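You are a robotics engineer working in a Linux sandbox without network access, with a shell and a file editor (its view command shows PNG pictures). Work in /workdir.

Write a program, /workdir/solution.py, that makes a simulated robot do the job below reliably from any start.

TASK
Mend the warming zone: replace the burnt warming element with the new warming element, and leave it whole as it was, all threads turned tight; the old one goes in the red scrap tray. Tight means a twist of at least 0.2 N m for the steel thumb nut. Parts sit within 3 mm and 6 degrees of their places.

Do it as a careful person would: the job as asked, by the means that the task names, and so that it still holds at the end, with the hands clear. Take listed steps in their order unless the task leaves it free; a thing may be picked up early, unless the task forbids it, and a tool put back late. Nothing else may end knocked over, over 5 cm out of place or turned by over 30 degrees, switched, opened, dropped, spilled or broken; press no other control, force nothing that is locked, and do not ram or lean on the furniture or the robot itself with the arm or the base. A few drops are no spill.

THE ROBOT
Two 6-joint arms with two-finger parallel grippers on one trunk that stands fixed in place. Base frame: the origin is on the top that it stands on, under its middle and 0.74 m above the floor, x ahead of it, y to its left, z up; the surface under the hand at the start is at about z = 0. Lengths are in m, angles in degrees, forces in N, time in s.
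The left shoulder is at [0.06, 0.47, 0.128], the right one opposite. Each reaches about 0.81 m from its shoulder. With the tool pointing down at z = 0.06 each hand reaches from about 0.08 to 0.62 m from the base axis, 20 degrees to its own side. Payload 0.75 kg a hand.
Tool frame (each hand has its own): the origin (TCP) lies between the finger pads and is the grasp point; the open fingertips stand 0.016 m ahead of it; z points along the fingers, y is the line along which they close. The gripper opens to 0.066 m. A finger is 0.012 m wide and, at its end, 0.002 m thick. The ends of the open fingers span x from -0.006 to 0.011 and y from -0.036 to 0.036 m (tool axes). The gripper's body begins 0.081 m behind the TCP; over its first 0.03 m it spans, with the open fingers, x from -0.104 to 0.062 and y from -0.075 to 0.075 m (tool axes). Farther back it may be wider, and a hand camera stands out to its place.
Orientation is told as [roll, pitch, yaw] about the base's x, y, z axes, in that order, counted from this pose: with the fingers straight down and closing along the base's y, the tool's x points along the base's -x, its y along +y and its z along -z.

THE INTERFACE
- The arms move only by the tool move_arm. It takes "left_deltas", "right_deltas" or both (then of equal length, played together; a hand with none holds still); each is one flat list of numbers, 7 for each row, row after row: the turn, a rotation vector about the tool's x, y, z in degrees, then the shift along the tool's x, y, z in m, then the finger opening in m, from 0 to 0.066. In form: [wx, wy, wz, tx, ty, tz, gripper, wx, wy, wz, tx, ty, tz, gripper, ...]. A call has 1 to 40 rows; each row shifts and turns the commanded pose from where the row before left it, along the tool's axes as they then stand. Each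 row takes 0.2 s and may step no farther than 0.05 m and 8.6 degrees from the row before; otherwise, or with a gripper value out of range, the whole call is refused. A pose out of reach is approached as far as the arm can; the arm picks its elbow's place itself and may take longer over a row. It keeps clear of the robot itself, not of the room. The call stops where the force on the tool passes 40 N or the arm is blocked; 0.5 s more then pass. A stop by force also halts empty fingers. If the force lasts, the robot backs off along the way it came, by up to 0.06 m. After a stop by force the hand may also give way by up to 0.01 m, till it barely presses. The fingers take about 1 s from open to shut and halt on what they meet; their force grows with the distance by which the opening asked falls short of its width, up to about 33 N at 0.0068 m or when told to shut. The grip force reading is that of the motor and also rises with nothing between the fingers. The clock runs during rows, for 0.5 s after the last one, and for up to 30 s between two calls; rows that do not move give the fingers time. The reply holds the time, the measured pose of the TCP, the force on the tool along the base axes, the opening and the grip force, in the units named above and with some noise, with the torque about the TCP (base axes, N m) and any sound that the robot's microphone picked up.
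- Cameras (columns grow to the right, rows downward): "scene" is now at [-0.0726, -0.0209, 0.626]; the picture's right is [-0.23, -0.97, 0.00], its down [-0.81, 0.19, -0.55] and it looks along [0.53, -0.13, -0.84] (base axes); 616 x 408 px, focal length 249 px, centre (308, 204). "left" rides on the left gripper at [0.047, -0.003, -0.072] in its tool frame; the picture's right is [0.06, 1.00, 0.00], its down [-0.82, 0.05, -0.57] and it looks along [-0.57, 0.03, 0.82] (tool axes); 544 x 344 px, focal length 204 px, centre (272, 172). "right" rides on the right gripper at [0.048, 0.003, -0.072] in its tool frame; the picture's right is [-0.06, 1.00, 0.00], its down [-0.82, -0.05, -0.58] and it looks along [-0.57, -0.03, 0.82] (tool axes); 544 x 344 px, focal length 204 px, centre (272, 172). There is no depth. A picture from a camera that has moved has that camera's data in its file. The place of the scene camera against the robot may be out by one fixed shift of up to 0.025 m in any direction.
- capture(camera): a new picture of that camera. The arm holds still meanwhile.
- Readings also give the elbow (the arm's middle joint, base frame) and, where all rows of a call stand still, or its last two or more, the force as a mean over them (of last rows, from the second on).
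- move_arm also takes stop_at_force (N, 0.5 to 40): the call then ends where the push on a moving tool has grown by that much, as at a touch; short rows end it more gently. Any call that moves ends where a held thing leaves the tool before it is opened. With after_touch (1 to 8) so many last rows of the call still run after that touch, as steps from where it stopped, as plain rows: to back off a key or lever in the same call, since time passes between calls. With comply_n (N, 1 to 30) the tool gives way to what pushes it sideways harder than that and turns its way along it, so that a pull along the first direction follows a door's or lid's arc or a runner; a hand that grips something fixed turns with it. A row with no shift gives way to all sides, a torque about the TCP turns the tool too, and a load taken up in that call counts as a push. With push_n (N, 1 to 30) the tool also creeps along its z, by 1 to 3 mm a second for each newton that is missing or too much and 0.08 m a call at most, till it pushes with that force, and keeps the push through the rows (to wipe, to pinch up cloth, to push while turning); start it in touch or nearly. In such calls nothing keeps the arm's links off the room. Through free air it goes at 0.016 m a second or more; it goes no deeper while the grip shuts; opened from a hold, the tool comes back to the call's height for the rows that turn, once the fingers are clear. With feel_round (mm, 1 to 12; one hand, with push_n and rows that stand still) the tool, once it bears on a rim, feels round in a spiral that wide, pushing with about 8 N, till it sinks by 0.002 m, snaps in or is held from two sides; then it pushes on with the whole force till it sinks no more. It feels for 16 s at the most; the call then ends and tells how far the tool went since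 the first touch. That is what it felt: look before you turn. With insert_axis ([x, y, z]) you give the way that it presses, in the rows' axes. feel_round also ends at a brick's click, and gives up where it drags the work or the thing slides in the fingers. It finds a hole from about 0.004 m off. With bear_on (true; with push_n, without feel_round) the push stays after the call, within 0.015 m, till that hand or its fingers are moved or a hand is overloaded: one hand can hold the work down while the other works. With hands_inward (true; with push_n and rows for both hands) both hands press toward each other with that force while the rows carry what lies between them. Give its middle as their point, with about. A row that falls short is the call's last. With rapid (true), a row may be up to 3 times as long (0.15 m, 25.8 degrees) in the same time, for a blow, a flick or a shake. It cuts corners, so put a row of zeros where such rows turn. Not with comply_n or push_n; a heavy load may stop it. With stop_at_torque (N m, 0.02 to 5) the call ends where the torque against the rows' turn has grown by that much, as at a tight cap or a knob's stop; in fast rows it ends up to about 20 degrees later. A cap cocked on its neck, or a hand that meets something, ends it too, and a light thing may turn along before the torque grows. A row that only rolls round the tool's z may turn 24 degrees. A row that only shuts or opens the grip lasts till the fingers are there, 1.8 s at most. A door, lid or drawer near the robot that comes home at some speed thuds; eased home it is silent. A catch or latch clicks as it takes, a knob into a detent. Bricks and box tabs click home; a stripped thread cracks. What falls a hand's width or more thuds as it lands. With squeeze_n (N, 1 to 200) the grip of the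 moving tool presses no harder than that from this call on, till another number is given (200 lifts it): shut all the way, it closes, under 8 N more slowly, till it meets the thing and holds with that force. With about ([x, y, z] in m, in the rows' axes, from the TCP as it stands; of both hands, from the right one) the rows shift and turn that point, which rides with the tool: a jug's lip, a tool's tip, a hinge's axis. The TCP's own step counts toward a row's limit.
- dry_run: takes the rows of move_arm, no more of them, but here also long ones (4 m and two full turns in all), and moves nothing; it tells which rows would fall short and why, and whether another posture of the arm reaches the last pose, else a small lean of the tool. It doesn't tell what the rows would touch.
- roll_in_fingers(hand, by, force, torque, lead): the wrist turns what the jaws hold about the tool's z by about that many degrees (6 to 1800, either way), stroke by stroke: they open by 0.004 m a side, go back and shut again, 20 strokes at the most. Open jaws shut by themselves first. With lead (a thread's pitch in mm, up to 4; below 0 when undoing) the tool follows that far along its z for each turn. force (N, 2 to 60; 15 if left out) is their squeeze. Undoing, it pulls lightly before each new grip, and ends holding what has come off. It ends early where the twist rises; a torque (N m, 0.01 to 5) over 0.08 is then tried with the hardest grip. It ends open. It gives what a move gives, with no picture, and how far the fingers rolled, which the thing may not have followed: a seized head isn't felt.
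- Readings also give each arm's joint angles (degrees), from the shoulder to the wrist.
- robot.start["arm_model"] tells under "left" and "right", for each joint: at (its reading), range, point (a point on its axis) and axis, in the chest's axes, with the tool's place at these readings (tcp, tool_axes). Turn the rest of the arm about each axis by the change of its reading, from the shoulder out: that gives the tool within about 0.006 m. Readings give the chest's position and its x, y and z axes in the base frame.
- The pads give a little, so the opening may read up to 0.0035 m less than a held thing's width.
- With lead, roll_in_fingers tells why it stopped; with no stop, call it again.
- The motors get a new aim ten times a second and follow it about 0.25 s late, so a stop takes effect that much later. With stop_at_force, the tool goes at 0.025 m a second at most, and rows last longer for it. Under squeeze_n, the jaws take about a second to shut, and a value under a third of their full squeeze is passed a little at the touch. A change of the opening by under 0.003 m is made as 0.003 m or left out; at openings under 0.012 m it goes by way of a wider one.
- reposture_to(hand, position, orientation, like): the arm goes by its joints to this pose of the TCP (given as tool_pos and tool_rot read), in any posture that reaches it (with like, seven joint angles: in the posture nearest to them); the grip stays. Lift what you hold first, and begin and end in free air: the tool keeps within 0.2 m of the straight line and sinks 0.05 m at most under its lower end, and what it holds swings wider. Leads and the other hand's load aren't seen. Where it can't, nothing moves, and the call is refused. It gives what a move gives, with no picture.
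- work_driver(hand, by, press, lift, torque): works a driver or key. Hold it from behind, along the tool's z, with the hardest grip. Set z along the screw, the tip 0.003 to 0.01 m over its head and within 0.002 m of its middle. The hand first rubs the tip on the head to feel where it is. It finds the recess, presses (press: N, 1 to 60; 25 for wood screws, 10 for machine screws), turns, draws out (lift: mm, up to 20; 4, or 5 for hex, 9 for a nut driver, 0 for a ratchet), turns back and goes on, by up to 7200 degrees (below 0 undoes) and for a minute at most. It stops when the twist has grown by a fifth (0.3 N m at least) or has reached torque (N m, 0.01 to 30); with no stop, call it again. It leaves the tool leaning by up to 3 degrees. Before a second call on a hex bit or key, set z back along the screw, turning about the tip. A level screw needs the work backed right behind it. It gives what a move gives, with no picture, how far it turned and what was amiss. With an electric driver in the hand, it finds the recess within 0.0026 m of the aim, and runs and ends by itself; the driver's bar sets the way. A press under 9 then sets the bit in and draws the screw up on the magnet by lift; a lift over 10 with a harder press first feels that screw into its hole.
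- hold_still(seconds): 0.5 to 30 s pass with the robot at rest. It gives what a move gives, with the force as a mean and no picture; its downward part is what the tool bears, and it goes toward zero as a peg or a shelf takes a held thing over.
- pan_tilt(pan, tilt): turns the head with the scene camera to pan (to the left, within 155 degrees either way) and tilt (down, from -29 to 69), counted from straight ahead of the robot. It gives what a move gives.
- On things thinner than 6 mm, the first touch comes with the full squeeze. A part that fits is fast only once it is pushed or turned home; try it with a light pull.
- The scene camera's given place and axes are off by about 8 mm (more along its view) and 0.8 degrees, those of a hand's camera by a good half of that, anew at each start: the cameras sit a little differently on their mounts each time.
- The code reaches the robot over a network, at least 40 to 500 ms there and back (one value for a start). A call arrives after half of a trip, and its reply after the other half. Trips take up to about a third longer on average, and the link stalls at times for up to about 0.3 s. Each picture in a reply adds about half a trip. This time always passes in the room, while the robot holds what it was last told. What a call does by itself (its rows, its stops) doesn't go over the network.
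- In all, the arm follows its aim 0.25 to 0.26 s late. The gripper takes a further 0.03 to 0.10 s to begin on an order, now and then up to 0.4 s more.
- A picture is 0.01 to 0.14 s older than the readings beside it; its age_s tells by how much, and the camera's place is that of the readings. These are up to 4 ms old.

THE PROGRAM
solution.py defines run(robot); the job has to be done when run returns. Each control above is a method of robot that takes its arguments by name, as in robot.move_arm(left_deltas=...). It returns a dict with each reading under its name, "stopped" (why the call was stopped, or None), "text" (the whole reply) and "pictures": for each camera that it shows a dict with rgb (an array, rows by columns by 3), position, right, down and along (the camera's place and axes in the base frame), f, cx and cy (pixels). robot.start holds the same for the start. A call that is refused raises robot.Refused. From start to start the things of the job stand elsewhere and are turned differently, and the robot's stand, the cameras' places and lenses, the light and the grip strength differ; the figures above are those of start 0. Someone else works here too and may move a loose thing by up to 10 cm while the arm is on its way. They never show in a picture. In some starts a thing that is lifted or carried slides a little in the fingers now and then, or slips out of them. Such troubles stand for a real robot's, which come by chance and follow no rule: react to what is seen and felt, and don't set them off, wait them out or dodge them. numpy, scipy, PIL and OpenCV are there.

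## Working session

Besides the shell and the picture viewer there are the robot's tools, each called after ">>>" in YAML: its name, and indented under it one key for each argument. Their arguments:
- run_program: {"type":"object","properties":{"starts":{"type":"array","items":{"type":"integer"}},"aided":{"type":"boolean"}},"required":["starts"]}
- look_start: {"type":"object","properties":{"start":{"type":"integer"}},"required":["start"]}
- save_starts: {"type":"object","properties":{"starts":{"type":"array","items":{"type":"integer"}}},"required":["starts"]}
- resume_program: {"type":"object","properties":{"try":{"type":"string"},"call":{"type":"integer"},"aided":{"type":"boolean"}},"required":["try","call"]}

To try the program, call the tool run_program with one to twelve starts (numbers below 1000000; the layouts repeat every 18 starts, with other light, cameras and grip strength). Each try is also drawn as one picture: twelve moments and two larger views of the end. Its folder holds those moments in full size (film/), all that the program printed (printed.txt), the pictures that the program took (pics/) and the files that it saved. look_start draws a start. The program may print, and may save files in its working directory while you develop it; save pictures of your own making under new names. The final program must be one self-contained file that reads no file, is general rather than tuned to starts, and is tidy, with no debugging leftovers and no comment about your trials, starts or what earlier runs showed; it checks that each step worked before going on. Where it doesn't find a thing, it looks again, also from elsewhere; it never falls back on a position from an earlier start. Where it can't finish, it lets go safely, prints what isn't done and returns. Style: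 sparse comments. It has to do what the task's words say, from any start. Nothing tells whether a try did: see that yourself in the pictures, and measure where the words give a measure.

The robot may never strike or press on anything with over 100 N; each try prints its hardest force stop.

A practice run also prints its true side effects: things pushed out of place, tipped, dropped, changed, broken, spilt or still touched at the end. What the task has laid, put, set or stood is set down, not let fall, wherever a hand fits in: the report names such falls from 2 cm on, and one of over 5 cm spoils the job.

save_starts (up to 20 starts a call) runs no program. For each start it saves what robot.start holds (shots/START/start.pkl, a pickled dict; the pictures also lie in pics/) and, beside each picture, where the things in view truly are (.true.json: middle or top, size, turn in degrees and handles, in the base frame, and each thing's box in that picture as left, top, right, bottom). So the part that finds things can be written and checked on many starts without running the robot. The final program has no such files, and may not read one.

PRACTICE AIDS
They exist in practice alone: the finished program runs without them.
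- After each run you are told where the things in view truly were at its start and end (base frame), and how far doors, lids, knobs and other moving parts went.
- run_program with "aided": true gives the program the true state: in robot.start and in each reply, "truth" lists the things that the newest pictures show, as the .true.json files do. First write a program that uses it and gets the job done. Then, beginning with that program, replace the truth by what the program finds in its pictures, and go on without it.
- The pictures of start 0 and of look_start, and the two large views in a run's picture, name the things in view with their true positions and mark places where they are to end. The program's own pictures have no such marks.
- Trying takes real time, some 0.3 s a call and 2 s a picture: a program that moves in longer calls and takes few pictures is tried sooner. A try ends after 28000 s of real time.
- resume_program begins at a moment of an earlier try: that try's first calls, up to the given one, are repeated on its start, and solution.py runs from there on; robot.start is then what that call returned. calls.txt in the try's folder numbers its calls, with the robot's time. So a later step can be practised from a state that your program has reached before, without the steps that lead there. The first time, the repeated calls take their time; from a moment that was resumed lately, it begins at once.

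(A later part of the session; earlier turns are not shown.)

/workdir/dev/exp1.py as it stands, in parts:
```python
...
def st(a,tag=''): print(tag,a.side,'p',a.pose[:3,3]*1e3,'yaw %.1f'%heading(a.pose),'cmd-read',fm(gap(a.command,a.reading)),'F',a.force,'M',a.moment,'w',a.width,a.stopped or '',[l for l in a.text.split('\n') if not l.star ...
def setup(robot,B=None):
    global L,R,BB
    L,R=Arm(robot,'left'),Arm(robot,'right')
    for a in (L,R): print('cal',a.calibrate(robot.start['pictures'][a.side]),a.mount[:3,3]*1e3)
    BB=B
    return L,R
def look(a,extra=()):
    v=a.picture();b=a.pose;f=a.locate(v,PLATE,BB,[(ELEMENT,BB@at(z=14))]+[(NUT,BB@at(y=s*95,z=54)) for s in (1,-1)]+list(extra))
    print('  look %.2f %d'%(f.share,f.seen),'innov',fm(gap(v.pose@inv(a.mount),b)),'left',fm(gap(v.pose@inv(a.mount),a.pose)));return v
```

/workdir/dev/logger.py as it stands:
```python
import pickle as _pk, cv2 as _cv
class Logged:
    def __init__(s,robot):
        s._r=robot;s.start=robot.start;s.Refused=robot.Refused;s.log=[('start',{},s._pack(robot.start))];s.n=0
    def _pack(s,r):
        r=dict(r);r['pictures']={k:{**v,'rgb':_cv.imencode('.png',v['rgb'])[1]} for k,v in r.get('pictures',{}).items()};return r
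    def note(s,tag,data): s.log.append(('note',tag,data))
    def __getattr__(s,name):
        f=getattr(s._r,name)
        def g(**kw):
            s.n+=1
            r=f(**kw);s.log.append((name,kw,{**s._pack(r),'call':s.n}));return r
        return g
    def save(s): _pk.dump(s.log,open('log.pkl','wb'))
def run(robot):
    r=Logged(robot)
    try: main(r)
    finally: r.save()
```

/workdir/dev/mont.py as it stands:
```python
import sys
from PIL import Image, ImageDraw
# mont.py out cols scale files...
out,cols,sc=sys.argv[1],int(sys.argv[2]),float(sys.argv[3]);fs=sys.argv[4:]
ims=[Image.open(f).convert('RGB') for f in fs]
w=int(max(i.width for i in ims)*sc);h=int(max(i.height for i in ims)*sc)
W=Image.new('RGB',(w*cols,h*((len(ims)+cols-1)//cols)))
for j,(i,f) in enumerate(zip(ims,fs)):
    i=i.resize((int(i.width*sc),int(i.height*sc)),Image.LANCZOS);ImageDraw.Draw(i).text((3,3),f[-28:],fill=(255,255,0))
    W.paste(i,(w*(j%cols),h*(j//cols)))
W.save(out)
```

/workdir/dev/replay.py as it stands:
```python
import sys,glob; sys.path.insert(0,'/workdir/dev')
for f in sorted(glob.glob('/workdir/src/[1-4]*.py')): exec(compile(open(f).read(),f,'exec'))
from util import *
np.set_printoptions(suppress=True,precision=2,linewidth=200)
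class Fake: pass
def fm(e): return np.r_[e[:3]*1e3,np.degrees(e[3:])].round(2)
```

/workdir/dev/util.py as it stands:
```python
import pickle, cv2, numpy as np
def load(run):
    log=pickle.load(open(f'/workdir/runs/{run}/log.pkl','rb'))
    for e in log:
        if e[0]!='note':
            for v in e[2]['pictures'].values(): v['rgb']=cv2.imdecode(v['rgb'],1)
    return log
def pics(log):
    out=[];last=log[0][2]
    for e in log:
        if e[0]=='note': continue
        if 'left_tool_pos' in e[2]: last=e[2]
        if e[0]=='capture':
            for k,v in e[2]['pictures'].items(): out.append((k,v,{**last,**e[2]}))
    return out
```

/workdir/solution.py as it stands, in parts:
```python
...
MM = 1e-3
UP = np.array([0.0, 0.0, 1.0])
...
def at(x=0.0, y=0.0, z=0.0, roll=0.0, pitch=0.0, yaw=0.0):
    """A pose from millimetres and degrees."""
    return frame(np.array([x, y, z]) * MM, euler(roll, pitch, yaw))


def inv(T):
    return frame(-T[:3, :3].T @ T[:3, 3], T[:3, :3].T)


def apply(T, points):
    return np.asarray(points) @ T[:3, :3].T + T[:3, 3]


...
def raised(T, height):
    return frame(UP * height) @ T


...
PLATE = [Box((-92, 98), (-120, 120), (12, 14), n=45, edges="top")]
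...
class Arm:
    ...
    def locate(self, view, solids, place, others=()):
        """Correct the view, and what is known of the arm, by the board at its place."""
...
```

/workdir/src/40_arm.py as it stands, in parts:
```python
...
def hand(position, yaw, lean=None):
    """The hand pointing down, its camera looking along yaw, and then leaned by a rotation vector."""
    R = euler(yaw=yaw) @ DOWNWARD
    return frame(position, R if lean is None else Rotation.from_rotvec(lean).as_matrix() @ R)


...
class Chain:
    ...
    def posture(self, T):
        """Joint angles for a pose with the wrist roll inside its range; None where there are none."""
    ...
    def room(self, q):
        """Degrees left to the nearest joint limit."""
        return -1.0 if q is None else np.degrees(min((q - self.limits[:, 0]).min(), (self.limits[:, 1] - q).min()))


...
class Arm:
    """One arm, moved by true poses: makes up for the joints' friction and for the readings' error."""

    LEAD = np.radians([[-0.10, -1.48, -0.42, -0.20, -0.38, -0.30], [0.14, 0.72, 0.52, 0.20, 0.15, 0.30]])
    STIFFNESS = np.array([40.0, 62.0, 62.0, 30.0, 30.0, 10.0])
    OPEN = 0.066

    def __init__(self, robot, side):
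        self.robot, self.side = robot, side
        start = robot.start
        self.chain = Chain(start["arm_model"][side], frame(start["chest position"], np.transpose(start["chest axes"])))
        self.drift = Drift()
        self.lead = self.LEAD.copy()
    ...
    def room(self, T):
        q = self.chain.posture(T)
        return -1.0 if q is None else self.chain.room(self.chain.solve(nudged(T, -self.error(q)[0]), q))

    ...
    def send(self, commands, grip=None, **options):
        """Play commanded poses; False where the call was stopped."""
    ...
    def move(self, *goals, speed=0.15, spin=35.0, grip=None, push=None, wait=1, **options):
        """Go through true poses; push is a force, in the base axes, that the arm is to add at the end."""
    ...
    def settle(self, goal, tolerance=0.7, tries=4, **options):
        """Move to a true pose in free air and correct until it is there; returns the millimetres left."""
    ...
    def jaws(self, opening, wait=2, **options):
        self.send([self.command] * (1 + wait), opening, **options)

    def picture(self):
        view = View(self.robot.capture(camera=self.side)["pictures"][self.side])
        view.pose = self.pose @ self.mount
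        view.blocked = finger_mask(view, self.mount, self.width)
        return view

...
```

View /workdir/start0/pics/000_scene.png

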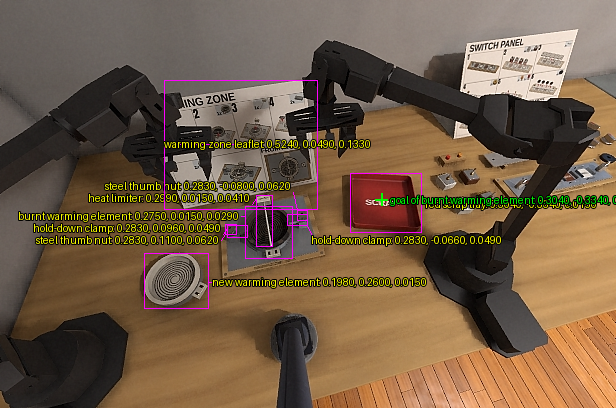

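View /workdir/start0/pics/000_left.png

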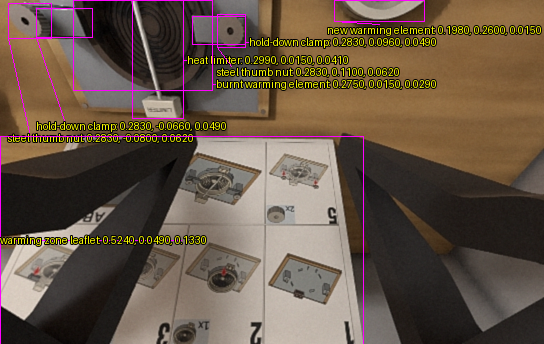

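```bash
cd /workdir && ls runs runs/004* runs/004*/* | head -80; python3 -c "
import json;d=json.load(open('shots/0/pics/000_scene.true.json'))
for t in (d if isinstance(d,list) else d.get('things',d)): print(t)
"
```

```text
runs/004_start0/calls.txt
runs/004_start0/film.png
runs/004_start0/log.pkl
runs/004_start0/printed.txt
runs/004_start0/solution.py

runs:
002_start0
003_start0
004_start0
005_start0
005_start1
005_start2

runs/004_start0:
calls.txt
film
film.png
log.pkl
pics
printed.txt
solution.py

runs/004_start0/film:
00_0s.png
01_19s.png
02_36s.png
03_58s.png
04_76s.png
05_95s.png
06_121s.png
07_142s.png
08_169s.png
09_204s.png
10_241s.png
11_276s.png

runs/004_start0/pics:
000_left.json
000_left.png
000_right.json
000_right.png
000_scene.json
000_scene.png
004_left.json
004_left.png
006_left.json
006_left.png
012_left.json
012_left.png
025_left.json
025_left.png
029_left.json
029_left.png
035_left.json
035_left.png
054_left.json
054_left.png
066_left.json
066_left.png
078_left.json
078_left.png
088_left.json
088_left.png
098_left.json
098_left.png
108_left.json
108_left.png
119_left.json
119_left.png
130_left.json
130_left.png
140_left.json
140_left.png
149_left.json
149_left.png
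160_left.json
160_left.png
170_left.json
170_left.png
{'name': 'new warming element', 'centre': [0.198, 0.26, 0.015], 'size': [0.13, 0.146, 0.03], 'yaw': -35.0, 'tilt': 0, 'foot_top_z': [0.0, 0.03], 'box': [144, 253, 208, 308]}
{'name': 'hold-down clamp', 'centre': [0.283, 0.096, 0.049], 'size': [0.051, 0.022, 0.01], 'yaw': -90.0, 'tilt': 0, 'foot_top_z': [0.044, 0.054], 'box': [227, 225, 247, 237]}
{'name': 'hold-down clamp', 'centre': [0.283, -0.066, 0.049], 'size': [0.051, 0.022, 0.01], 'yaw': 90.0, 'tilt': 0, 'foot_top_z': [0.044, 0.054], 'box': [287, 214, 307, 225]}
{'name': 'heat limiter', 'centre': [0.299, 0.015, 0.041], 'size': [0.038, 0.158, 0.031], 'yaw': -90.0, 'tilt': 0, 'foot_top_z': [0.025, 0.056], 'box': [256, 195, 272, 246]}
{'name': 'steel thumb nut', 'centre': [0.283, 0.11, 0.062], 'size': [0.026, 0.026, 0.015], 'yaw': -90.0, 'tilt': 0, 'foot_top_z': [0.054, 0.069], 'box': [225, 224, 236, 234]}
{'name': 'steel thumb nut', 'centre': [0.283, -0.08, 0.062], 'size': [0.026, 0.026, 0.015], 'yaw': -90.0, 'tilt': 0, 'foot_top_z': [0.054, 0.069], 'box': [297, 210, 307, 220]}
{'name': 'burnt warming element', 'centre': [0.275, 0.015, 0.029], 'size': [0.13, 0.146, 0.03], 'yaw': -90.0, 'tilt': 0, 'foot_top_z': [0.014, 0.044], 'box': [245, 206, 292, 258]}
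{'name': 'red scrap tray', 'top': [0.304, -0.334, 0.004], 'size': [0.18, 0.18], 'yaw': -107.0}
{'name': 'warming zone leaflet', 'centre': [0.524, 0.049, 0.133], 'size': [0.42, 0.193, 0.265], 'yaw': -89.0, 'tilt': 0, 'foot_top_z': [0.0, 0.265], 'box': [164, 80, 317, 209]}
{'name': 'red scrap tray', 'centre': [0.304, -0.334, 0.015], 'size': [0.19, 0.19, 0.03], 'yaw': -107.0, 'tilt': 0, 'foot_top_z': [0.0, 0.03], 'box': [350, 173, 421, 232]}
```

```bash
cd /workdir && sed -i 's/STIFFNESS = np.array(\[40.0, 62.0, 62.0, 30.0, 30.0, 10.0\])/STIFFNESS = np.array([60.0, 265.0, 227.0, 78.0, 50.0, 10.4])/; s/LEAD = np.radians(.*$/LEAD = np.radians([[-0.13, -1.45, -0.47, -0.10, -0.22, -0.20], [0.15, 0.72, 0.36, 0.15, 0.22, 0.22]])/' src/40_arm.py && grep -n "STIFFNESS =\|LEAD =" src/40_arm.py && sed -n '/^def main/,$p' runs/004_start0/solution.py
cat > /tmp/main.py <<'EOF'
def tr(robot,*names):
    for e in robot.log[::-1]:
        if e[0]=='capture':
            for t in e[2]['truth']:
                if any(n in t['name'] for n in names): print('   T',t['name'],t['centre'],t['yaw'],t['tilt'],t['foot_top_z'])
            return
def undo(a,s,turns,lo,hi):
    c=apply(BB,[0,s*.095,0]);left=turns*360;z=.075
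    while left>1:
        by=min(left,hi-lo)
        a.settle(hand(c+UP*z,lo)@at(x=-1),grip=.04,spin=40)
        a.jaws(0.0,squeeze_n=20)
        a.send([raised(a.command,by/360e3*k/8)@at(yaw=-by*k/8) for k in range(1,9)])
        a.jaws(.04)
        z+=by/360e3;left-=by
    return z
def main(robot):
    B=at(283,15,0)
    L,R=setup(robot,B)
    def H(x,y,z,yaw,**k): return hand(apply(B,np.array([x,y,z])*MM),yaw,**k)
    L.move(hand([0.25,0.35,0.24],-30))
    R.move(H(-20,-95,200,45));look(R)
    R.move(H(0,-95,130,90));look(R)
    R.move(H(0,-95,100,0));look(R)
    R.move(H(0,-95,100,180));look(R)
    R.move(H(0,-95,100,-90));look(R)
    z=undo(R,-1,6.3,-90,210)
    R.settle(H(0,-95,z*1e3,90));look(R);tr(robot,'nut')
    R.jaws(0.0,squeeze_n=20);st(R,'nut')
    for dz in (3,6,12,40): R.move(H(0,-95,z*1e3+dz,90),speed=.03);st(R,'lift')
    look(R);tr(robot,'nut')
    R.move(H(-150,-130,120,90));R.settle(H(-150,-130,30,90));R.move(H(-150,-130,21,90),speed=.02);st(R,'down');R.jaws(.04);R.move(H(-150,-130,120,90))
    R.move(H(0,-68,100,-90));look(R);R.settle(H(0,-68,63,-90)@at(x=-2));look(R)
    R.jaws(0.0,squeeze_n=20);st(R,'clamp')
    for dz in (3,6,12,20,40): R.move(H(0,-68,63+dz,-90)@at(x=-2),speed=.03);st(R,'lift')
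    look(R);tr(robot,'clamp')
    R.move(H(-150,-70,120,-90));R.settle(H(-150,-70,30,-90));R.move(H(-150,-70,19,-90),speed=.02);st(R,'down');R.jaws(.04);R.move(H(-150,-70,60,-90));R.picture();R.move(H(-150,-70,120,-90))
    for x,y,z,yaw in ((-30,-95,80,0),(0,-125,80,90),(30,-95,80,180),(-35,-130,60,45)):
        R.move(H(x,y,110,yaw),grip=.066);R.settle(H(x,y,z,yaw),tries=2);look(R);R.move(H(x,y,110,yaw))
    R.move(hand([0.25,-0.35,0.24],30))
    print('CALL',robot.n)
    L.move(H(-20,95,200,-45));look(L)
    L.move(H(0,95,130,-90));look(L)
    L.move(H(0,95,100,0));look(L)
    L.move(H(0,95,100,90));look(L)
    L.move(H(0,95,100,-180));look(L)
    z=undo(L,1,5.5,-210,90)
    L.move(raised(L.pose,.03));L.move(H(0,68,100,90));look(L);tr(robot,'nut')
    print('CALL',robot.n)
    G=H(0,68,63,90)@at(x=-2);L.settle(G);look(L)
    L.jaws(0.0,squeeze_n=20);st(L,'clamp')
    for dz in (2,4,5,6): L.move(raised(G,dz*MM),speed=.02);st(L,'lift')
    look(L);tr(robot,'clamp','nut')
    S=B@at(y=95)
    for ang in (10,20,45,90):
        L.move(S@at(yaw=-ang)@inv(S)@raised(G,5.5*MM),spin=20);st(L,'swing');L.picture();tr(robot,'clamp','nut')
    L.jaws(.04);L.move(raised(L.pose,.04));look(L);tr(robot,'clamp','nut')
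    print('CALL',robot.n)
EOF
cat src/[1-4]*.py dev/logger.py dev/exp1.py /tmp/main.py > solution.py
```

```text
120:    LEAD = np.radians([[-0.13, -1.45, -0.47, -0.10, -0.22, -0.20], [0.15, 0.72, 0.36, 0.15, 0.22, 0.22]])
121:    STIFFNESS = np.array([60.0, 265.0, 227.0, 78.0, 50.0, 10.4])
def main(robot):
    L,R=setup(robot,at(283,15,0))
    R.move(hand([0.25,-0.35,0.24],30))
    L.move(hand([0.283,0.10,0.16],-70));look(L)
    # stiffness on the bare table
    g=hand([0.13,0.13,0.03],-60);L.move(raised(g,.13));look(L);print(L.settle(g));look(L)
    for z in (.02,.016,.012): L.move(hand([0.13,0.13,z],-60),speed=.03);st(L,'z%.3f'%z)
    for F in (2,4,6,8): L.move(hand([0.13,0.13,.016],-60),speed=.03,push=-UP*F,wait=3);st(L,'F%d'%F)
    L.move(raised(g,.13))
    N=np.array([0.283,0.11,0.075])
    L.move(hand(N+UP*.07,-60));look(L)
    print(L.settle(hand(N+UP*.02,-60),grip=0.04));look(L)
    print(L.settle(hand(N+UP*.02,-210)));look(L)
    z=0
    for k in range(12):
        print(L.settle(hand(N+UP*z,-210),speed=.05));st(L)
        L.jaws(0.0);st(L,'shut')
        if k==0:
            for i in range(5): L.send([L.command@at(yaw=-4)]*2);st(L,'crack')
        n=14 if k==0 else 15
        L.send([L.command@at(yaw=-20*i) for i in range(1,n+1)]);st(L,'turned')
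        L.jaws(0.04)
        L.send([L.command@at(yaw=20*i) for i in range(1,16)]);look(L)
        t=truth(robot,'nut',N);print(k,t)
        z=t['foot_top_z'][0]-0.054
```

>>> run_program:
  starts: [0]
  aided: true

```text
start 0: the program ran to its end; ended at 571 s after 208 calls; force stops 0; side effects: none; picture: runs/006_start0/film.png
truly, at the start (base frame, m): new warming element middle [0.198, 0.26, 0.015], turned -35.0 degrees; hold-down clamp middle [0.283, 0.096, 0.049], turned -90.0 degrees; hold-down clamp middle [0.283, -0.066, 0.049], turned 90.0 degrees; heat limiter middle [0.299, 0.015, 0.041], turned -90.0 degrees; steel thumb nut middle [0.283, 0.11, 0.062], turned -90.0 degrees; steel thumb nut middle [0.283, -0.08, 0.062], turned -90.0 degrees; burnt warming element middle [0.275, 0.015, 0.029], turned -90.0 degrees; red scrap tray top [0.304, -0.334, 0.004], turned -107.0 degrees; warming zone leaflet middle [0.524, 0.049, 0.133], turned -89.0 degrees; red scrap tray middle [0.304, -0.334, 0.015], turned -107.0 degrees
truly, at the end (base frame, m): new warming element middle [0.198, 0.26, 0.015], turned -35.0 degrees; hold-down clamp middle [0.27, 0.111, 0.053], turned 180.0 degrees; hold-down clamp middle [0.137, -0.067, 0.005], turned 89.0 degrees; heat limiter middle [0.299, 0.015, 0.041], turned -90.0 degrees; steel thumb nut middle [0.283, 0.11, 0.067], turned 75.0 degrees; steel thumb nut middle [0.136, -0.116, 0.008], turned 5.0 degrees; burnt warming element middle [0.275, 0.015, 0.029], turned -90.0 degrees; red scrap tray top [0.304, -0.334, 0.004], turned -107.0 degrees; red scrap tray middle [0.304, -0.334, 0.015], turned -107.0 degrees; warming zone leaflet middle [0.524, 0.049, 0.133], turned -89.0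 degrees; white burner switch middle [0.237, -0.561, 0.026], turned -97.0 degrees; white burner switch middle [0.332, -0.56, 0.026], turned -84.0 degrees; brown burner switch middle [0.237, -0.645, 0.026], turned -86.0 degrees; brown burner switch middle [0.332, -0.645, 0.026], turned -93.0 degrees; red pilot light middle [0.413, -0.613, 0.018], turned 90.0 degrees; lamp holder middle [0.413, -0.635, 0.01], turned -90.0 degrees
08] F [ 3.5 -7.9 -2.2] M [-0.1  -0.05 -0.03] w 0.0212  []
lift left p [282.58  85.44  69.04] yaw 90.7 cmd-read [ 5.72 -2.84 17.75 -1.76 -0.75 -0.11] F [-0.2  0.6 -7. ] M [-0.29 -0.08  0.02] w 0.0212  []
  look 0.97 30 innov [ 0.  0. -0. -0.  0. -0.] left [ 0.  0. -0. -0.  0. -0.]
   T hold-down clamp [0.283, 0.097, 0.055] -90.0 0 [0.049, 0.06]
   T hold-down clamp [0.137, -0.067, 0.005] 89.0 0 [0.0, 0.01]
   T steel thumb nut [0.283, 0.11, 0.067] 75.0 0 [0.06, 0.075]
   T steel thumb nut [0.136, -0.116, 0.008] 5.0 0 [0.0, 0.015]
swing left p [277.58  85.83  68.06] yaw 79.5 cmd-read [ 1.94 -1.25 13.1  -1.06 -0.18 -0.23] F [ 3.9 -7.  -0.5] M [ 0.15  0.08 -0.02] w 0.0212  []
   T hold-down clamp [0.28, 0.098, 0.053] -101.0 1 [0.048, 0.059]
   T hold-down clamp [0.137, -0.067, 0.005] 89.0 0 [0.0, 0.01]
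   T steel thumb nut [0.283, 0.11, 0.067] 75.0 0 [0.06, 0.075]
   T steel thumb nut [0.136, -0.116, 0.008] 5.0 0 [0.0, 0.015]
swing left p [273.47  86.82  68.03] yaw 69.8 cmd-read [-0.27 -0.21 13.04 -1.02 -0.19 -0.36] F [ 3.3 -4.5 -1.9] M [-0.14 -0.11 -0.04] w 0.0212  []
   T hold-down clamp [0.278, 0.098, 0.053] -110.0 1 [0.048, 0.059]
   T hold-down clamp [0.137, -0.067, 0.005] 89.0 0 [0.0, 0.01]
   T steel thumb nut [0.283, 0.11, 0.067] 75.0 0 [0.06, 0.075]
   T steel thumb nut [0.136, -0.116, 0.008] 5.0 0 [0.0, 0.015]
swing left p [265.32  91.06  67.99] yaw 44.8 cmd-read [ 0.88  0.39 12.88 -1.17 -0.5  -0.5 ] F [ 3.2 -4.9 -0.8] M [-0.07 -0.03  0.03] w 0.0212  []
   T hold-down clamp [0.274, 0.1, 0.053] -135.0 0 [0.048, 0.059]
   T hold-down clamp [0.137, -0.067, 0.005] 89.0 0 [0.0, 0.01]
   T steel thumb nut [0.283, 0.11, 0.067] 75.0 0 [0.06, 0.075]
   T steel thumb nut [0.136, -0.116, 0.008] 5.0 0 [0.0, 0.015]
swing left p [258.72 110.87  67.86] yaw 0.1 cmd-read [ 2.44 -0.53 12.52 -1.02 -0.43 -0.13] F [ 2.4 -6.  -0.2] M [0.12 0.01 0.01] w 0.0212  []
   T hold-down clamp [0.27, 0.111, 0.053] -180.0 1 [0.048, 0.059]
   T hold-down clamp [0.137, -0.067, 0.005] 89.0 0 [0.0, 0.01]
   T steel thumb nut [0.283, 0.11, 0.067] 75.0 0 [0.06, 0.075]
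   T steel thumb nut [0.136, -0.116, 0.008] 5.0 0 [0.0, 0.015]
  look 0.87 64 innov [ 0.25  0.33  0.28 -0.06 -0.09 -0.05] left [ 0.01  0.1   0.05 -0.04 -0.02 -0.04]
   T hold-down clamp [0.27, 0.111, 0.053] 180.0 0 [0.048, 0.058]
   T hold-down clamp [0.137, -0.067, 0.005] 89.0 0 [0.0, 0.01]
   T steel thumb nut [0.283, 0.11, 0.067] 75.0 0 [0.06, 0.075]
   T steel thumb nut [0.136, -0.116, 0.008] 5.0 0 [0.0, 0.015]
CALL 208
```

```bash
cd /workdir; head -50 runs/006_start0/printed.txt | cut -c1-190; ls runs/006_start0/pics/*.png | tr '\n' ' '
```

```text
cal 0.8689697099768597 [ 43.44  -0.75 -69.01]
cal 0.9432742906653363 [ 54.95   3.15 -74.89]
  look 0.84 149 innov [-0.62 -6.14 -0.52 -1.    1.84 -1.57] left [ 0.28  0.02  0.13 -0.01  0.08  0.  ]
  look 0.83 143 innov [ 2.2   0.05 -0.01 -0.17  0.24 -0.26] left [ 0.13  0.01 -0.02 -0.01  0.03 -0.02]
  look 0.89 71 innov [-0.56  0.81 -0.05  0.09 -0.06 -0.1 ] left [-0.07  0.02 -0.    0.   -0.01 -0.04]
  look 0.76 73 innov [ 0.26  0.39 -0.3  -0.05 -0.11 -0.21] left [-0.08  0.01 -0.17  0.01  0.   -0.13]
  look 0.98 65 innov [ 0.43  0.37  0.31 -0.04 -0.01  0.01] left [ 0.15  0.09  0.04 -0.02  0.03  0.  ]
  look 0.85 111 innov [-0.55 -0.33  0.12 -0.03 -0.04 -0.12] left [-0.25 -0.05  0.04 -0.   -0.07 -0.07]
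   T steel thumb nut [0.283, 0.11, 0.062] -90.0 0 [0.054, 0.069]
   T steel thumb nut [0.283, -0.08, 0.068] 3.0 0 [0.06, 0.075]
nut right p [282.6  -79.43  82.25] yaw 90.1 cmd-read [ 0.33 -4.15 11.08  1.44 -0.39 -0.16] F [3.7 4.6 0.2] M [ 0.   -0.01  0.01] w 0.0245  []
lift right p [283.09 -78.59  85.97] yaw 90.1 cmd-read [ 3.19 -2.69 14.85  2.04 -0.68 -0.06] F [-0.2  1.4 -3.1] M [ 0.11 -0.1  -0.03] w 0.0245  []
lift right p [282.28 -79.98  86.39] yaw 90.1 cmd-read [ 1.72 -5.36 12.77  1.57 -0.43 -0.08] F [ 2.7  4.6 -2.1] M [ 0.12 -0.05 -0.03] w 0.0245  []
lift right p [282.59 -78.95  92.98] yaw 90.1 cmd-read [ 3.54 -2.63 16.82  1.94 -0.79 -0.09] F [ 1.4  2.7 -2.4] M [-0.08  0.04  0.  ] w 0.0245  []
lift right p [283.25 -79.01 121.2 ] yaw 89.8 cmd-read [ 3.05 -3.75 16.54  1.94 -0.77 -0.24] F [ 1.8  0.3 -3.5] M [ 0.12 -0.05  0.  ] w 0.0245  []
  look 0.88 108 innov [-0.15  0.11  0.22  0.05  0.02 -0.05] left [-0.05  0.01  0.05  0.01  0.   -0.04]
   T steel thumb nut [0.283, 0.11, 0.062] -90.0 0 [0.054, 0.069]
   T steel thumb nut [0.283, -0.08, 0.107] 3.0 0 [0.099, 0.115]
down right p [ 134.34 -114.79   22.33] yaw 90.4 cmd-read [ 0.06 -1.58 -6.4  -0.27  0.69  0.29] F [ 0.3 -8.4  9.9] M [-0.19  0.1  -0.04] w 0.0245  []
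  look 0.90 52 innov [ 0.36 -0.26 -0.13 -0.08 -0.1   0.09] left [-0.08  0.02 -0.02 -0.05 -0.06  0.08]
  look 0.83 49 innov [ 0.36 -0.07  0.13 -0.07 -0.01  0.06] left [ 0.09  0.03  0.03 -0.06  0.01  0.06]
clamp right p [283.46 -55.85  63.79] yaw -89.5 cmd-read [ 3.07 -3.84 11.38  1.26 -0.36 -0.3 ] F [ 1.8  5.5 -0.7] M [ 0.06  0.04 -0.01] w 0.0212  []
lift right p [283.36 -54.82  66.02] yaw -90.0 cmd-read [ 0.87 -0.51 15.05  1.77 -0.51 -0.32] F [ 1.5 -0.5 -3.1] M [ 0.01 -0.1   0.07] w 0.0212  []
lift right p [283.44 -54.52  68.4 ] yaw -90.1 cmd-read [ 2.21 -1.67 15.65  1.73 -0.73 -0.05] F [ 1.4  1.  -2.4] M [ 0.1  -0.01 -0.01] w 0.0212  []
lift right p [283.47 -54.5   71.99] yaw -89.4 cmd-read [ 2.03 -1.85 18.03  2.03 -0.72 -0.2 ] F [ 0.9  1.4 -2.6] M [ 0.05 -0.05  0.03] w 0.0212  []
lift right p [283.22 -54.55  78.9 ] yaw -90.1 cmd-read [ 2.52 -2.19 19.1   2.36 -0.51 -0.4 ] F [ 0.4  0.5 -3.4] M [ 0.05 -0.1   0.03] w 0.0212  []
lift right p [283.16 -54.54  99.53] yaw -90.2 cmd-read [ 2.25 -2.69 18.44  2.35 -0.73  0.23] F [ 0.5  1.3 -3.4] M [ 0.09 -0.08  0.04] w 0.0212  []
  look 0.93 53 innov [-0.24  0.05  0.07  0.1  -0.06  0.11] left [-0.15 -0.09 -0.01  0.06 -0.07  0.07]
   T hold-down clamp [0.283, 0.096, 0.049] -90.0 0 [0.044, 0.054]
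   T hold-down clamp [0.283, -0.066, 0.085] 89.0 1 [0.08, 0.091]
down right p [134.84 -54.13  20.2 ] yaw -89.8 cmd-read [-1.92 -6.99 -8.55 -0.96  0.83 -0.06] F [ 0.7 -2.5 10.4] M [-0.26  0.09 -0.01] w 0.0212  []
  look 0.94 86 innov [ 0.12 -0.18  0.37  0.01 -0.01  0.09] left [ 0.07 -0.01  0.15 -0.    0.03  0.04]
  look 0.71 109 innov [-0.1  -0.07  0.35  0.05  0.05 -0.03] left [-0.01 -0.05  0.09  0.01  0.02 -0.01]
  look 0.78 96 innov [-0.1   0.41  0.32  0.01  0.01 -0.11] left [-0.09  0.1   0.12 -0.03 -0.01 -0.06]
  look 0.82 88 innov [ 0.55 -0.54 -0.42 -0.01 -0.1  -0.02] left [-0.02 -0.03 -0.2   0.03 -0.08  0.  ]
CALL 128
  look 0.81 147 innov [-0.87  2.84  0.3   0.4  -1.09 -0.89] left [-0.65 -0.01 -0.24 -0.   -0.18  0.  ]
  look 0.83 149 innov [ 1.67  0.02  0.81  0.36  0.47 -0.2 ] left [ 0.06 -0.04  0.1   0.04  0.01 -0.02]
  look 0.92 59 innov [-0.75 -1.33 -0.43 -0.18  0.26 -0.2 ] left [ 0.07  0.13 -0.2  -0.1   0.01 -0.07]
  look 0.95 48 innov [ 0.34 -0.78  0.6  -0.19 -0.   -0.11] left [ 0.01 -0.1   0.05 -0.   -0.02 -0.1 ]
  look 0.79 66 innov [-0.09 -0.35 -0.2   0.23  0.02 -0.  ] left [ 0.1  -0.08 -0.02  0.04  0.05  0.01]
  look 0.93 47 innov [ 0.07 -0.78  0.26 -0.05 -0.04 -0.05] left [ 0.04 -0.24  0.02  0.02  0.01 -0.02]
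   T steel thumb nut [0.283, 0.11, 0.067] 75.0 0 [0.06, 0.075]
   T steel thumb nut [0.136, -0.116, 0.008] 5.0 0 [0.0, 0.015]
CALL 186
  look 0.92 38 innov [-0.09 -0.16  0.29  0.    0.06  0.02] left [ 0.1  -0.07  0.07  0.02  0.07  0.03]
clamp left p [282.89  84.59  63.87] yaw 90.0 cmd-read [ 5.2  -2.43 17.11 -1.48 -0.5  -0.05] F [ 0.8 -1.9  0.5] M [-0.03 -0.03  0.  ] w 0.0212  []
lift left p [282.89  85.11  64.36] yaw 90.0 cmd-read [ 5.48 -2.54 17.52 -1.36 -0.61 -0.02] F [-0.1 -0.2 -0.1] M [-0.14 -0.09  0.01] w 0.0212  []
lift left p [282.35  83.91  67.57] yaw 90.0 cmd-read [ 3.41 -2.89 17.21 -1.57 -0.68 -0.12] F [ 1.4 -1.4 -1.9] M [ 0.01  0.   -0.02] w 0.0212  []
lift left p [282.75  85.32  67.45] yaw 89.9 cmd-read [ 3.    1.48 13.26 -1.02 -0.19  0.08] F [ 3.5 -7.9 -2.2] M [-0.1  -0.05 -0.03] w 0.0212  []
runs/006_start0/pics/000_left.png runs/006_start0/pics/000_right.png runs/006_start0/pics/000_scene.png runs/006_start0/pics/004_right.png runs/006_start0/pics/006_right.png runs/006_start0/pics/009_right.png runs/006_start0/pics/012_right.png runs/006_start0/pics/015_right.png runs/006_start0/pics/092_right.png runs/006_start0/pics/099_right.png runs/006_start0/pics/110_right.png runs/006_start0/pics/116_right.png runs/006_start0/pics/124_right.png runs/006_start0/pics/133_right.png runs/006_start0/pics/139_right.png runs/006_start0/pics/144_right.png runs/006_start0/pics/150_right.png runs/006_start0/pics/156_right.png runs/006_start0/pics/160_left.png runs/006_start0/pics/162_left.png runs/006_start0/pics/165_left.png runs/006_start0/pics/167_left.png runs/006_start0/pics/169_left.png runs/006_start0/pics/224_left.png runs/006_start0/pics/229_left.png runs/006_start0/pics/236_left.png runs/006_start0/pics/238_left.png runs/006_start0/pics/240_left.png runs/006_start0/pics/242_left.png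 runs/006_start0/pics/244_left.png runs/006_start0/pics/247_left.png 
```

View /workdir/runs/006_start0/film.png

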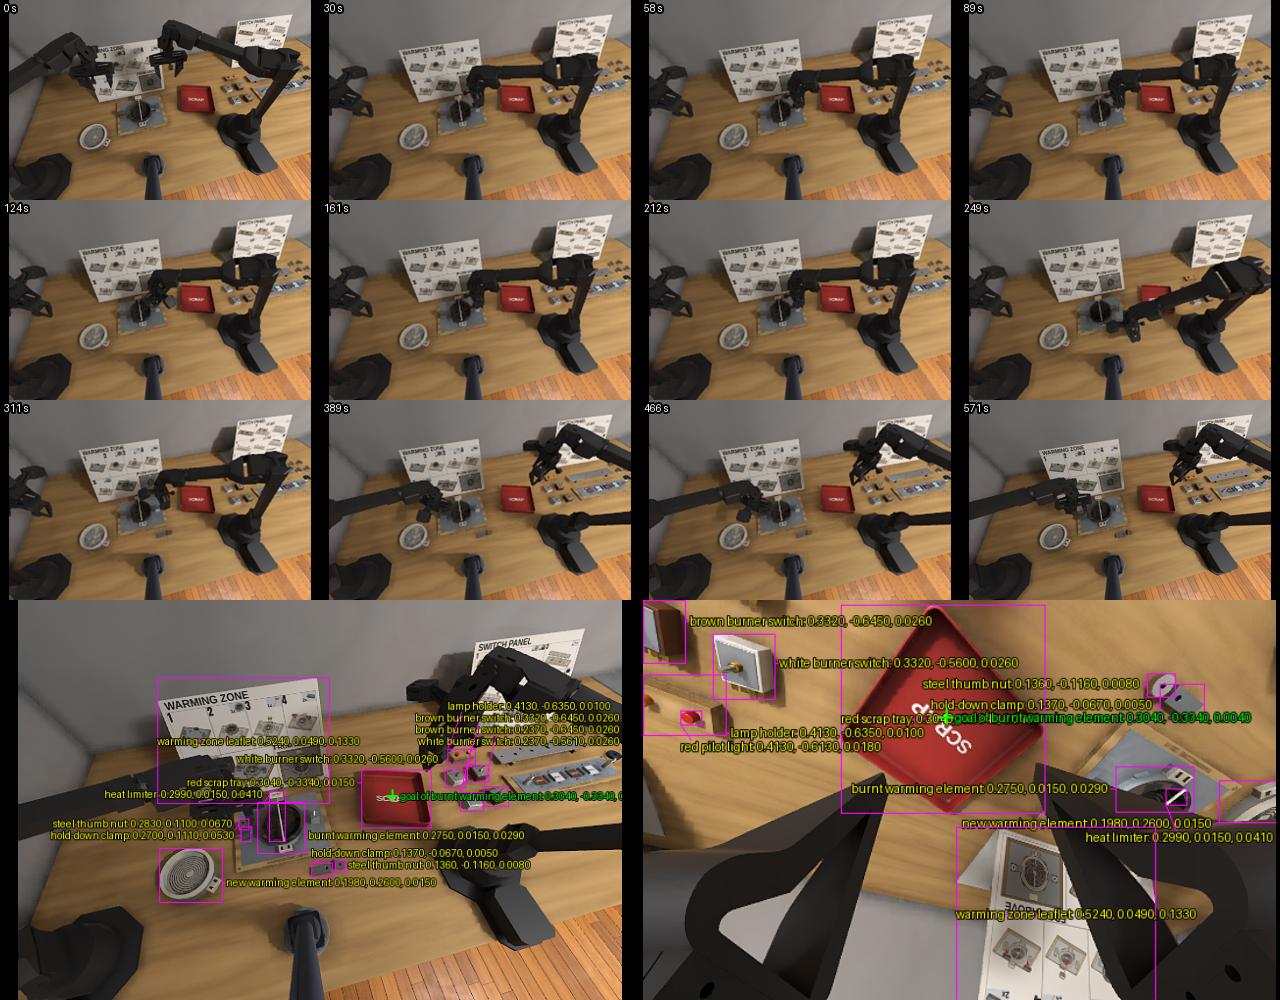

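```bash
cd /workdir && P=runs/006_start0/pics; python3 dev/mont.py /tmp/a.png 3 1.1 $P/092_right.png $P/099_right.png $P/116_right.png $P/133_right.png $P/139_right.png $P/144_right.png $P/156_right.png $P/224_left.png $P/229_left.png $P/236_left.png $P/244_left.png $P/247_left.png
```

```text
(no output)
```

View /tmp/a.png

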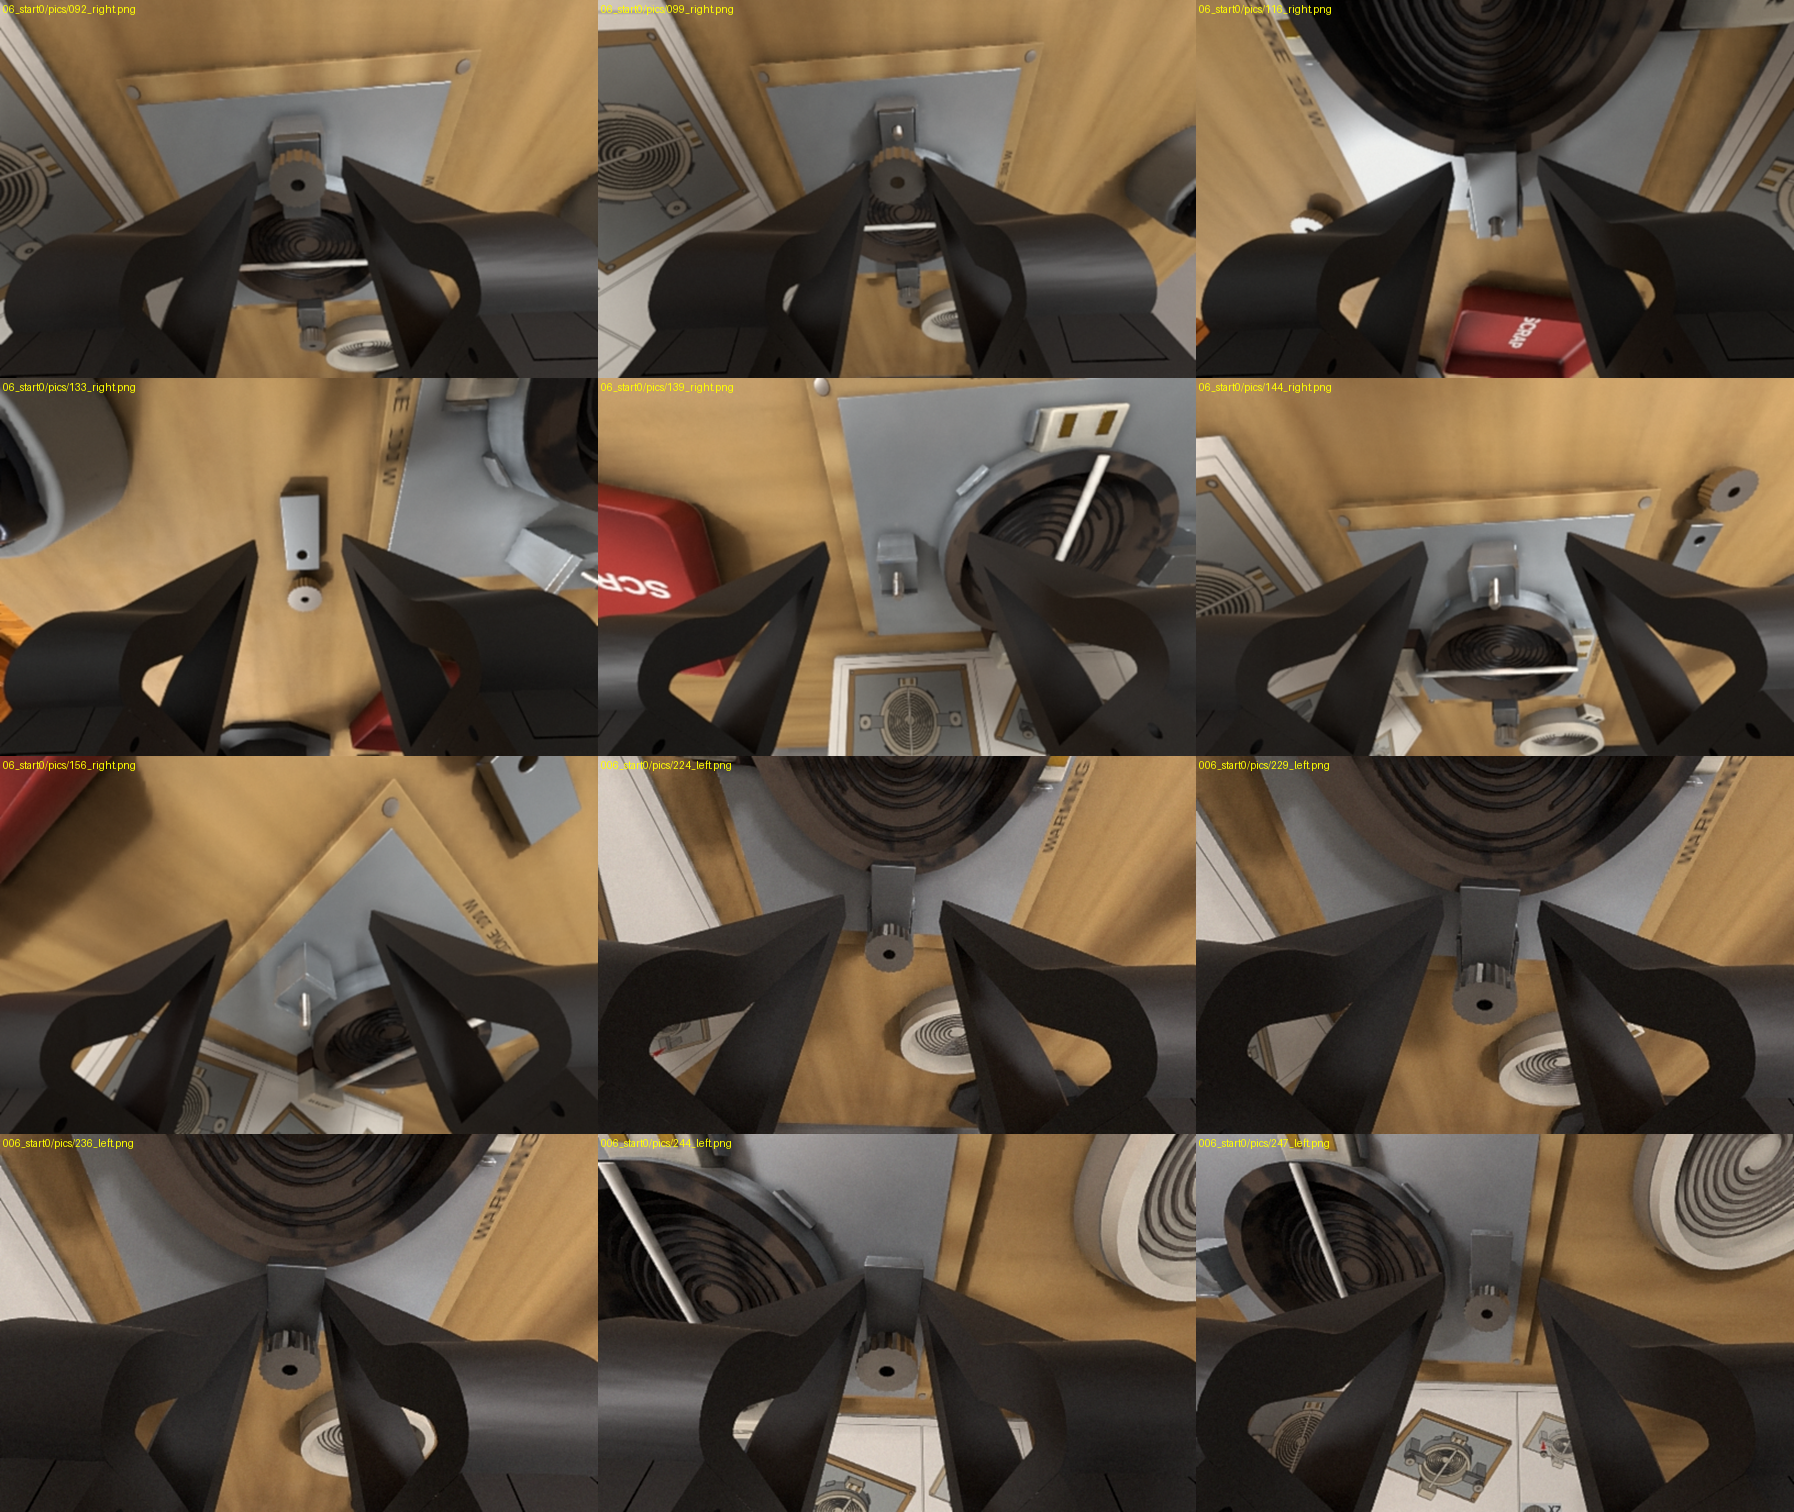

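```bash
cd /workdir && head -5 runs/006_start0/calls.txt | cut -c1-200; tail -4 runs/006_start0/calls.txt | cut -c1-200; python3 - <<'EOF'
exec(open('/workdir/dev/replay.py').read())
import pickle
s=pickle.load(open('shots/0/start.pkl','rb'));print(s.keys())
r=Fake();r.start=s
L=Arm(r,'left');R=Arm(r,'right')
print(np.degrees(L.chain.limits))
for b in ((283,15),(283,-35),(333,65),(333,-35),(333,15),(283,65)):
    out=[]
    for a in (L,R):
        for z in (60,100,130):
            p=np.array([b[0]+84,b[1],z])*MM
            q=a.chain.posture(hand(p,0));out.append(round(a.chain.room(q)))
    print(b,out)
for i in range(18):
    s=pickle.load(open(f'shots/{i}/start.pkl','rb'));import json
    d=json.load(open(f'shots/{i}/pics/000_scene.true.json'));d=d if isinstance(d,list) else d['things']
    g=lambda n:[t for t in d if n in t['name'] and 'centre' in t][0]
    print(i,np.round(s['chest position'],3),g('burnt')['centre'],g('new warm')['centre'],g('new warm')['yaw'],g('tray')['centre'],g('tray')['yaw'],g('zone leaflet')['centre'],g('zone leaflet')['yaw'],s['head pan, tilt'])
EOF
```

```text
1 2.8 s move_arm
2 5.3 s move_arm
3 5.8 s capture
4 8.6 s move_arm
5 9.1 s capture
205 566.7 s capture
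206 568.8 s move_arm
207 570.4 s move_arm
208 571.0 s capture
dict_keys(['stopped', 'text', 't', 'left_tool_pos', 'left_tool_rot', 'left_force', 'left_moment', 'left_gripper_width', 'left_grasp_force', 'left_joint angles', 'left_elbow', 'right_tool_pos', 'right_tool_rot', 'right_force', 'right_moment', 'right_gripper_width', 'right_grasp_force', 'right_joint angles', 'right_elbow', 'chest position', 'chest axes', 'head pan, tilt', 'pictures', 'arm_model'])
[[-175.  175.]
 [-104.   70.]
 [   2.  178.]
 [-175.  175.]
 [-105.  126.]
 [-175.  175.]]
(283, 15) [26, 27, 26, 18, 16, -1]
(283, -35) [6, -1, -1, 30, 31, 32]
(333, 65) [28, 29, 29, -1, -1, -1]
(333, -35) [-1, -1, -1, 22, 22, 20]
(333, 15) [16, 13, -1, -1, -1, -1]
(283, 65) [35, 37, 38, -1, -1, -1]
0 [0.   0.   0.13] [0.275, 0.015, 0.029] [0.198, 0.26, 0.015] -35.0 [0.304, -0.334, 0.015] -107.0 [0.524, 0.049, 0.133] -89.0 [-13.5, 56.6]
1 [ 0.   -0.    0.13] [0.325, 0.065, 0.029] [0.2, 0.267, 0.015] 158.0 [0.313, -0.217, 0.015] -111.0 [0.659, 0.1, 0.133] -83.0 [15.6, 56.7]
2 [-0.   -0.    0.13] [0.325, -0.035, 0.029] [0.205, 0.259, 0.015] -3.0 [0.276, -0.308, 0.015] -105.0 [0.553, 0.062, 0.133] -91.0 [-3.1, 60.1]
3 [ 0.   -0.    0.13] [0.325, 0.065, 0.029] [0.218, 0.306, 0.015] 19.0 [0.339, -0.246, 0.015] -59.0 [0.64, 0.004, 0.133] -100.0 [13.1, 58.2]
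4 [-0.    0.    0.13] [0.325, -0.035, 0.029] [0.232, 0.228, 0.015] 148.0 [0.291, -0.332, 0.015] -125.0 [0.576, -0.036, 0.133] -90.0 [-4.1, 59.7]Traceback (most recent call last):
  File "<stdin>", line 18, in <module>
  File "<stdin>", line 17, in <lambda>
IndexError: list index out of range
```

```bash
cd /workdir && cat > dev/logger.py <<'EOF'
import pickle as _pk, cv2 as _cv
_RESUME=None
class Logged:
    def __init__(s,robot):
        s._r=robot;s.start=robot.start;s.Refused=robot.Refused;s.n=0;s._old=[]
        if _RESUME:
            old=[e for e in _pk.load(open(f'/workdir/runs/{_RESUME[0]}/log.pkl','rb')) if e[0]!='note'][:_RESUME[1]+1]
            for e in old:
                for v in e[2]['pictures'].values(): v['rgb']=_cv.imdecode(v['rgb'],1)
            s.start=old[0][2];s._old=old[1:]
        s.log=[('start',{},s._pack(s.start))]
    def _pack(s,r):
        r=dict(r);r['pictures']={k:{**v,'rgb':_cv.imencode('.png',v['rgb'])[1]} for k,v in r.get('pictures',{}).items()};return r
    def note(s,tag,data): s.log.append(('note',tag,data))
    def __getattr__(s,name):
        f=getattr(s._r,name)
        def g(**kw):
            s.n+=1
            if s._old:
                e=s._old.pop(0);assert e[0]==name,('replay differs',s.n,e[0],name);r=e[2]
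                if not s._old: print('==== LIVE from',s.n)
            else: r=f(**kw)
            s.log.append((name,kw,{**s._pack(r),'call':s.n}));return r
        return g
    def save(s): _pk.dump(s.log,open('log.pkl','wb'))
def run(robot):
    r=Logged(robot)
    try: main(r)
    finally: r.save()
EOF
cat >> /tmp/main.py <<'EOF'
    L.move(H(0,60,140,0),grip=.056);L.move(H(83.8,0,110,0));look(L)
    G=H(83.8,0,56,0)@at(x=-2);L.settle(raised(G,.025));look(L);L.settle(G);look(L)
    L.jaws(0.0,squeeze_n=200);st(L,'lim');L.picture()
    for dz in (2,4,7,10,14,20,50): L.move(raised(G,dz*MM),speed=.02);st(L,'lift')
    look(L);tr(robot,'limiter')
    L.move(H(0,30,150,0))
    R.move(H(-20,-130,120,90,lean=[.7,0,0]));R.picture()
    L.move(H(0,30,150,-90));R.picture()
    L.move(H(0,30,150,-45));R.picture()
    R.move(hand([0.25,-0.35,0.24],30))
    P=H(-150,0,0,-90)
    L.move(raised(P,.13));L.settle(raised(P,.042));L.picture()
    for z in (34,32,30): L.move(raised(P,z*MM),speed=.02);st(L,'down')
    L.picture();tr(robot,'limiter')
    L.jaws(.056);L.picture();tr(robot,'limiter');L.move(raised(P,.1));L.picture()
    L.move(hand([0.25,0.35,0.24],-30))
    print('CALL',robot.n)
    R.move(H(0,-60,140,90));R.move(H(65,0,100,0));look(R);R.move(H(70,0,72,0));look(R);R.move(H(70,0,100,0));R.move(H(80,-20,80,90));look(R)
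    R.move(H(0,-60,120,90),grip=.03);look(R)
    G=H(0,-60.2,46,90)@at(yaw=90)@at(x=-2)
    R.move(raised(G,.05));look(R);R.settle(raised(G,.022));R.settle(G);look(R);R.jaws(0.0,squeeze_n=200);st(R,'el')
    for dz in (2,4,7,10,14,20,50): R.move(raised(G,dz*MM),speed=.02);st(R,'lift')
    look(R);tr(robot,'burnt')
    T=hand([.304,-.334,0],0)@inv(H(0,0,0,0))@G
    R.move(raised(G,.08));R.move(raised(T,.08));R.picture();R.settle(raised(T,.03));R.picture();tr(robot,'burnt')
    for dz in (0,-5,-8,-11): R.move(raised(T,dz*MM),speed=.03);st(R,'down')
    R.picture();tr(robot,'burnt');R.jaws(.022);R.move(raised(T,.1));R.picture();tr(robot,'burnt');R.move(hand([0.25,-0.35,0.24],30))
    L.jaws(.066)
    for x,y,z,yaw in ((0,40,160,-90),(0,0,110,-90),(0,0,110,0),(40,0,80,0),(-40,0,80,0),(-50,0,80,-180),(-60,30,80,-90),(40,40,90,-45)):
        L.move(H(x,y,max(z,110),yaw));L.settle(H(x,y,z,yaw),tries=2);v=L.picture();f=L.locate(v,PLATE,B);robot.note('bare',(robot.n,v.pose));L.move(H(x,y,max(z,110),yaw))
    L.move(hand([0.25,0.35,0.24],-30));robot.capture(camera='scene')
    print('CALL',robot.n)
EOF
(cat src/[1-4]*.py dev/logger.py dev/exp1.py /tmp/main.py; echo "_RESUME=('006_start0',208)") > solution.py
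```

```text
(no output)
```

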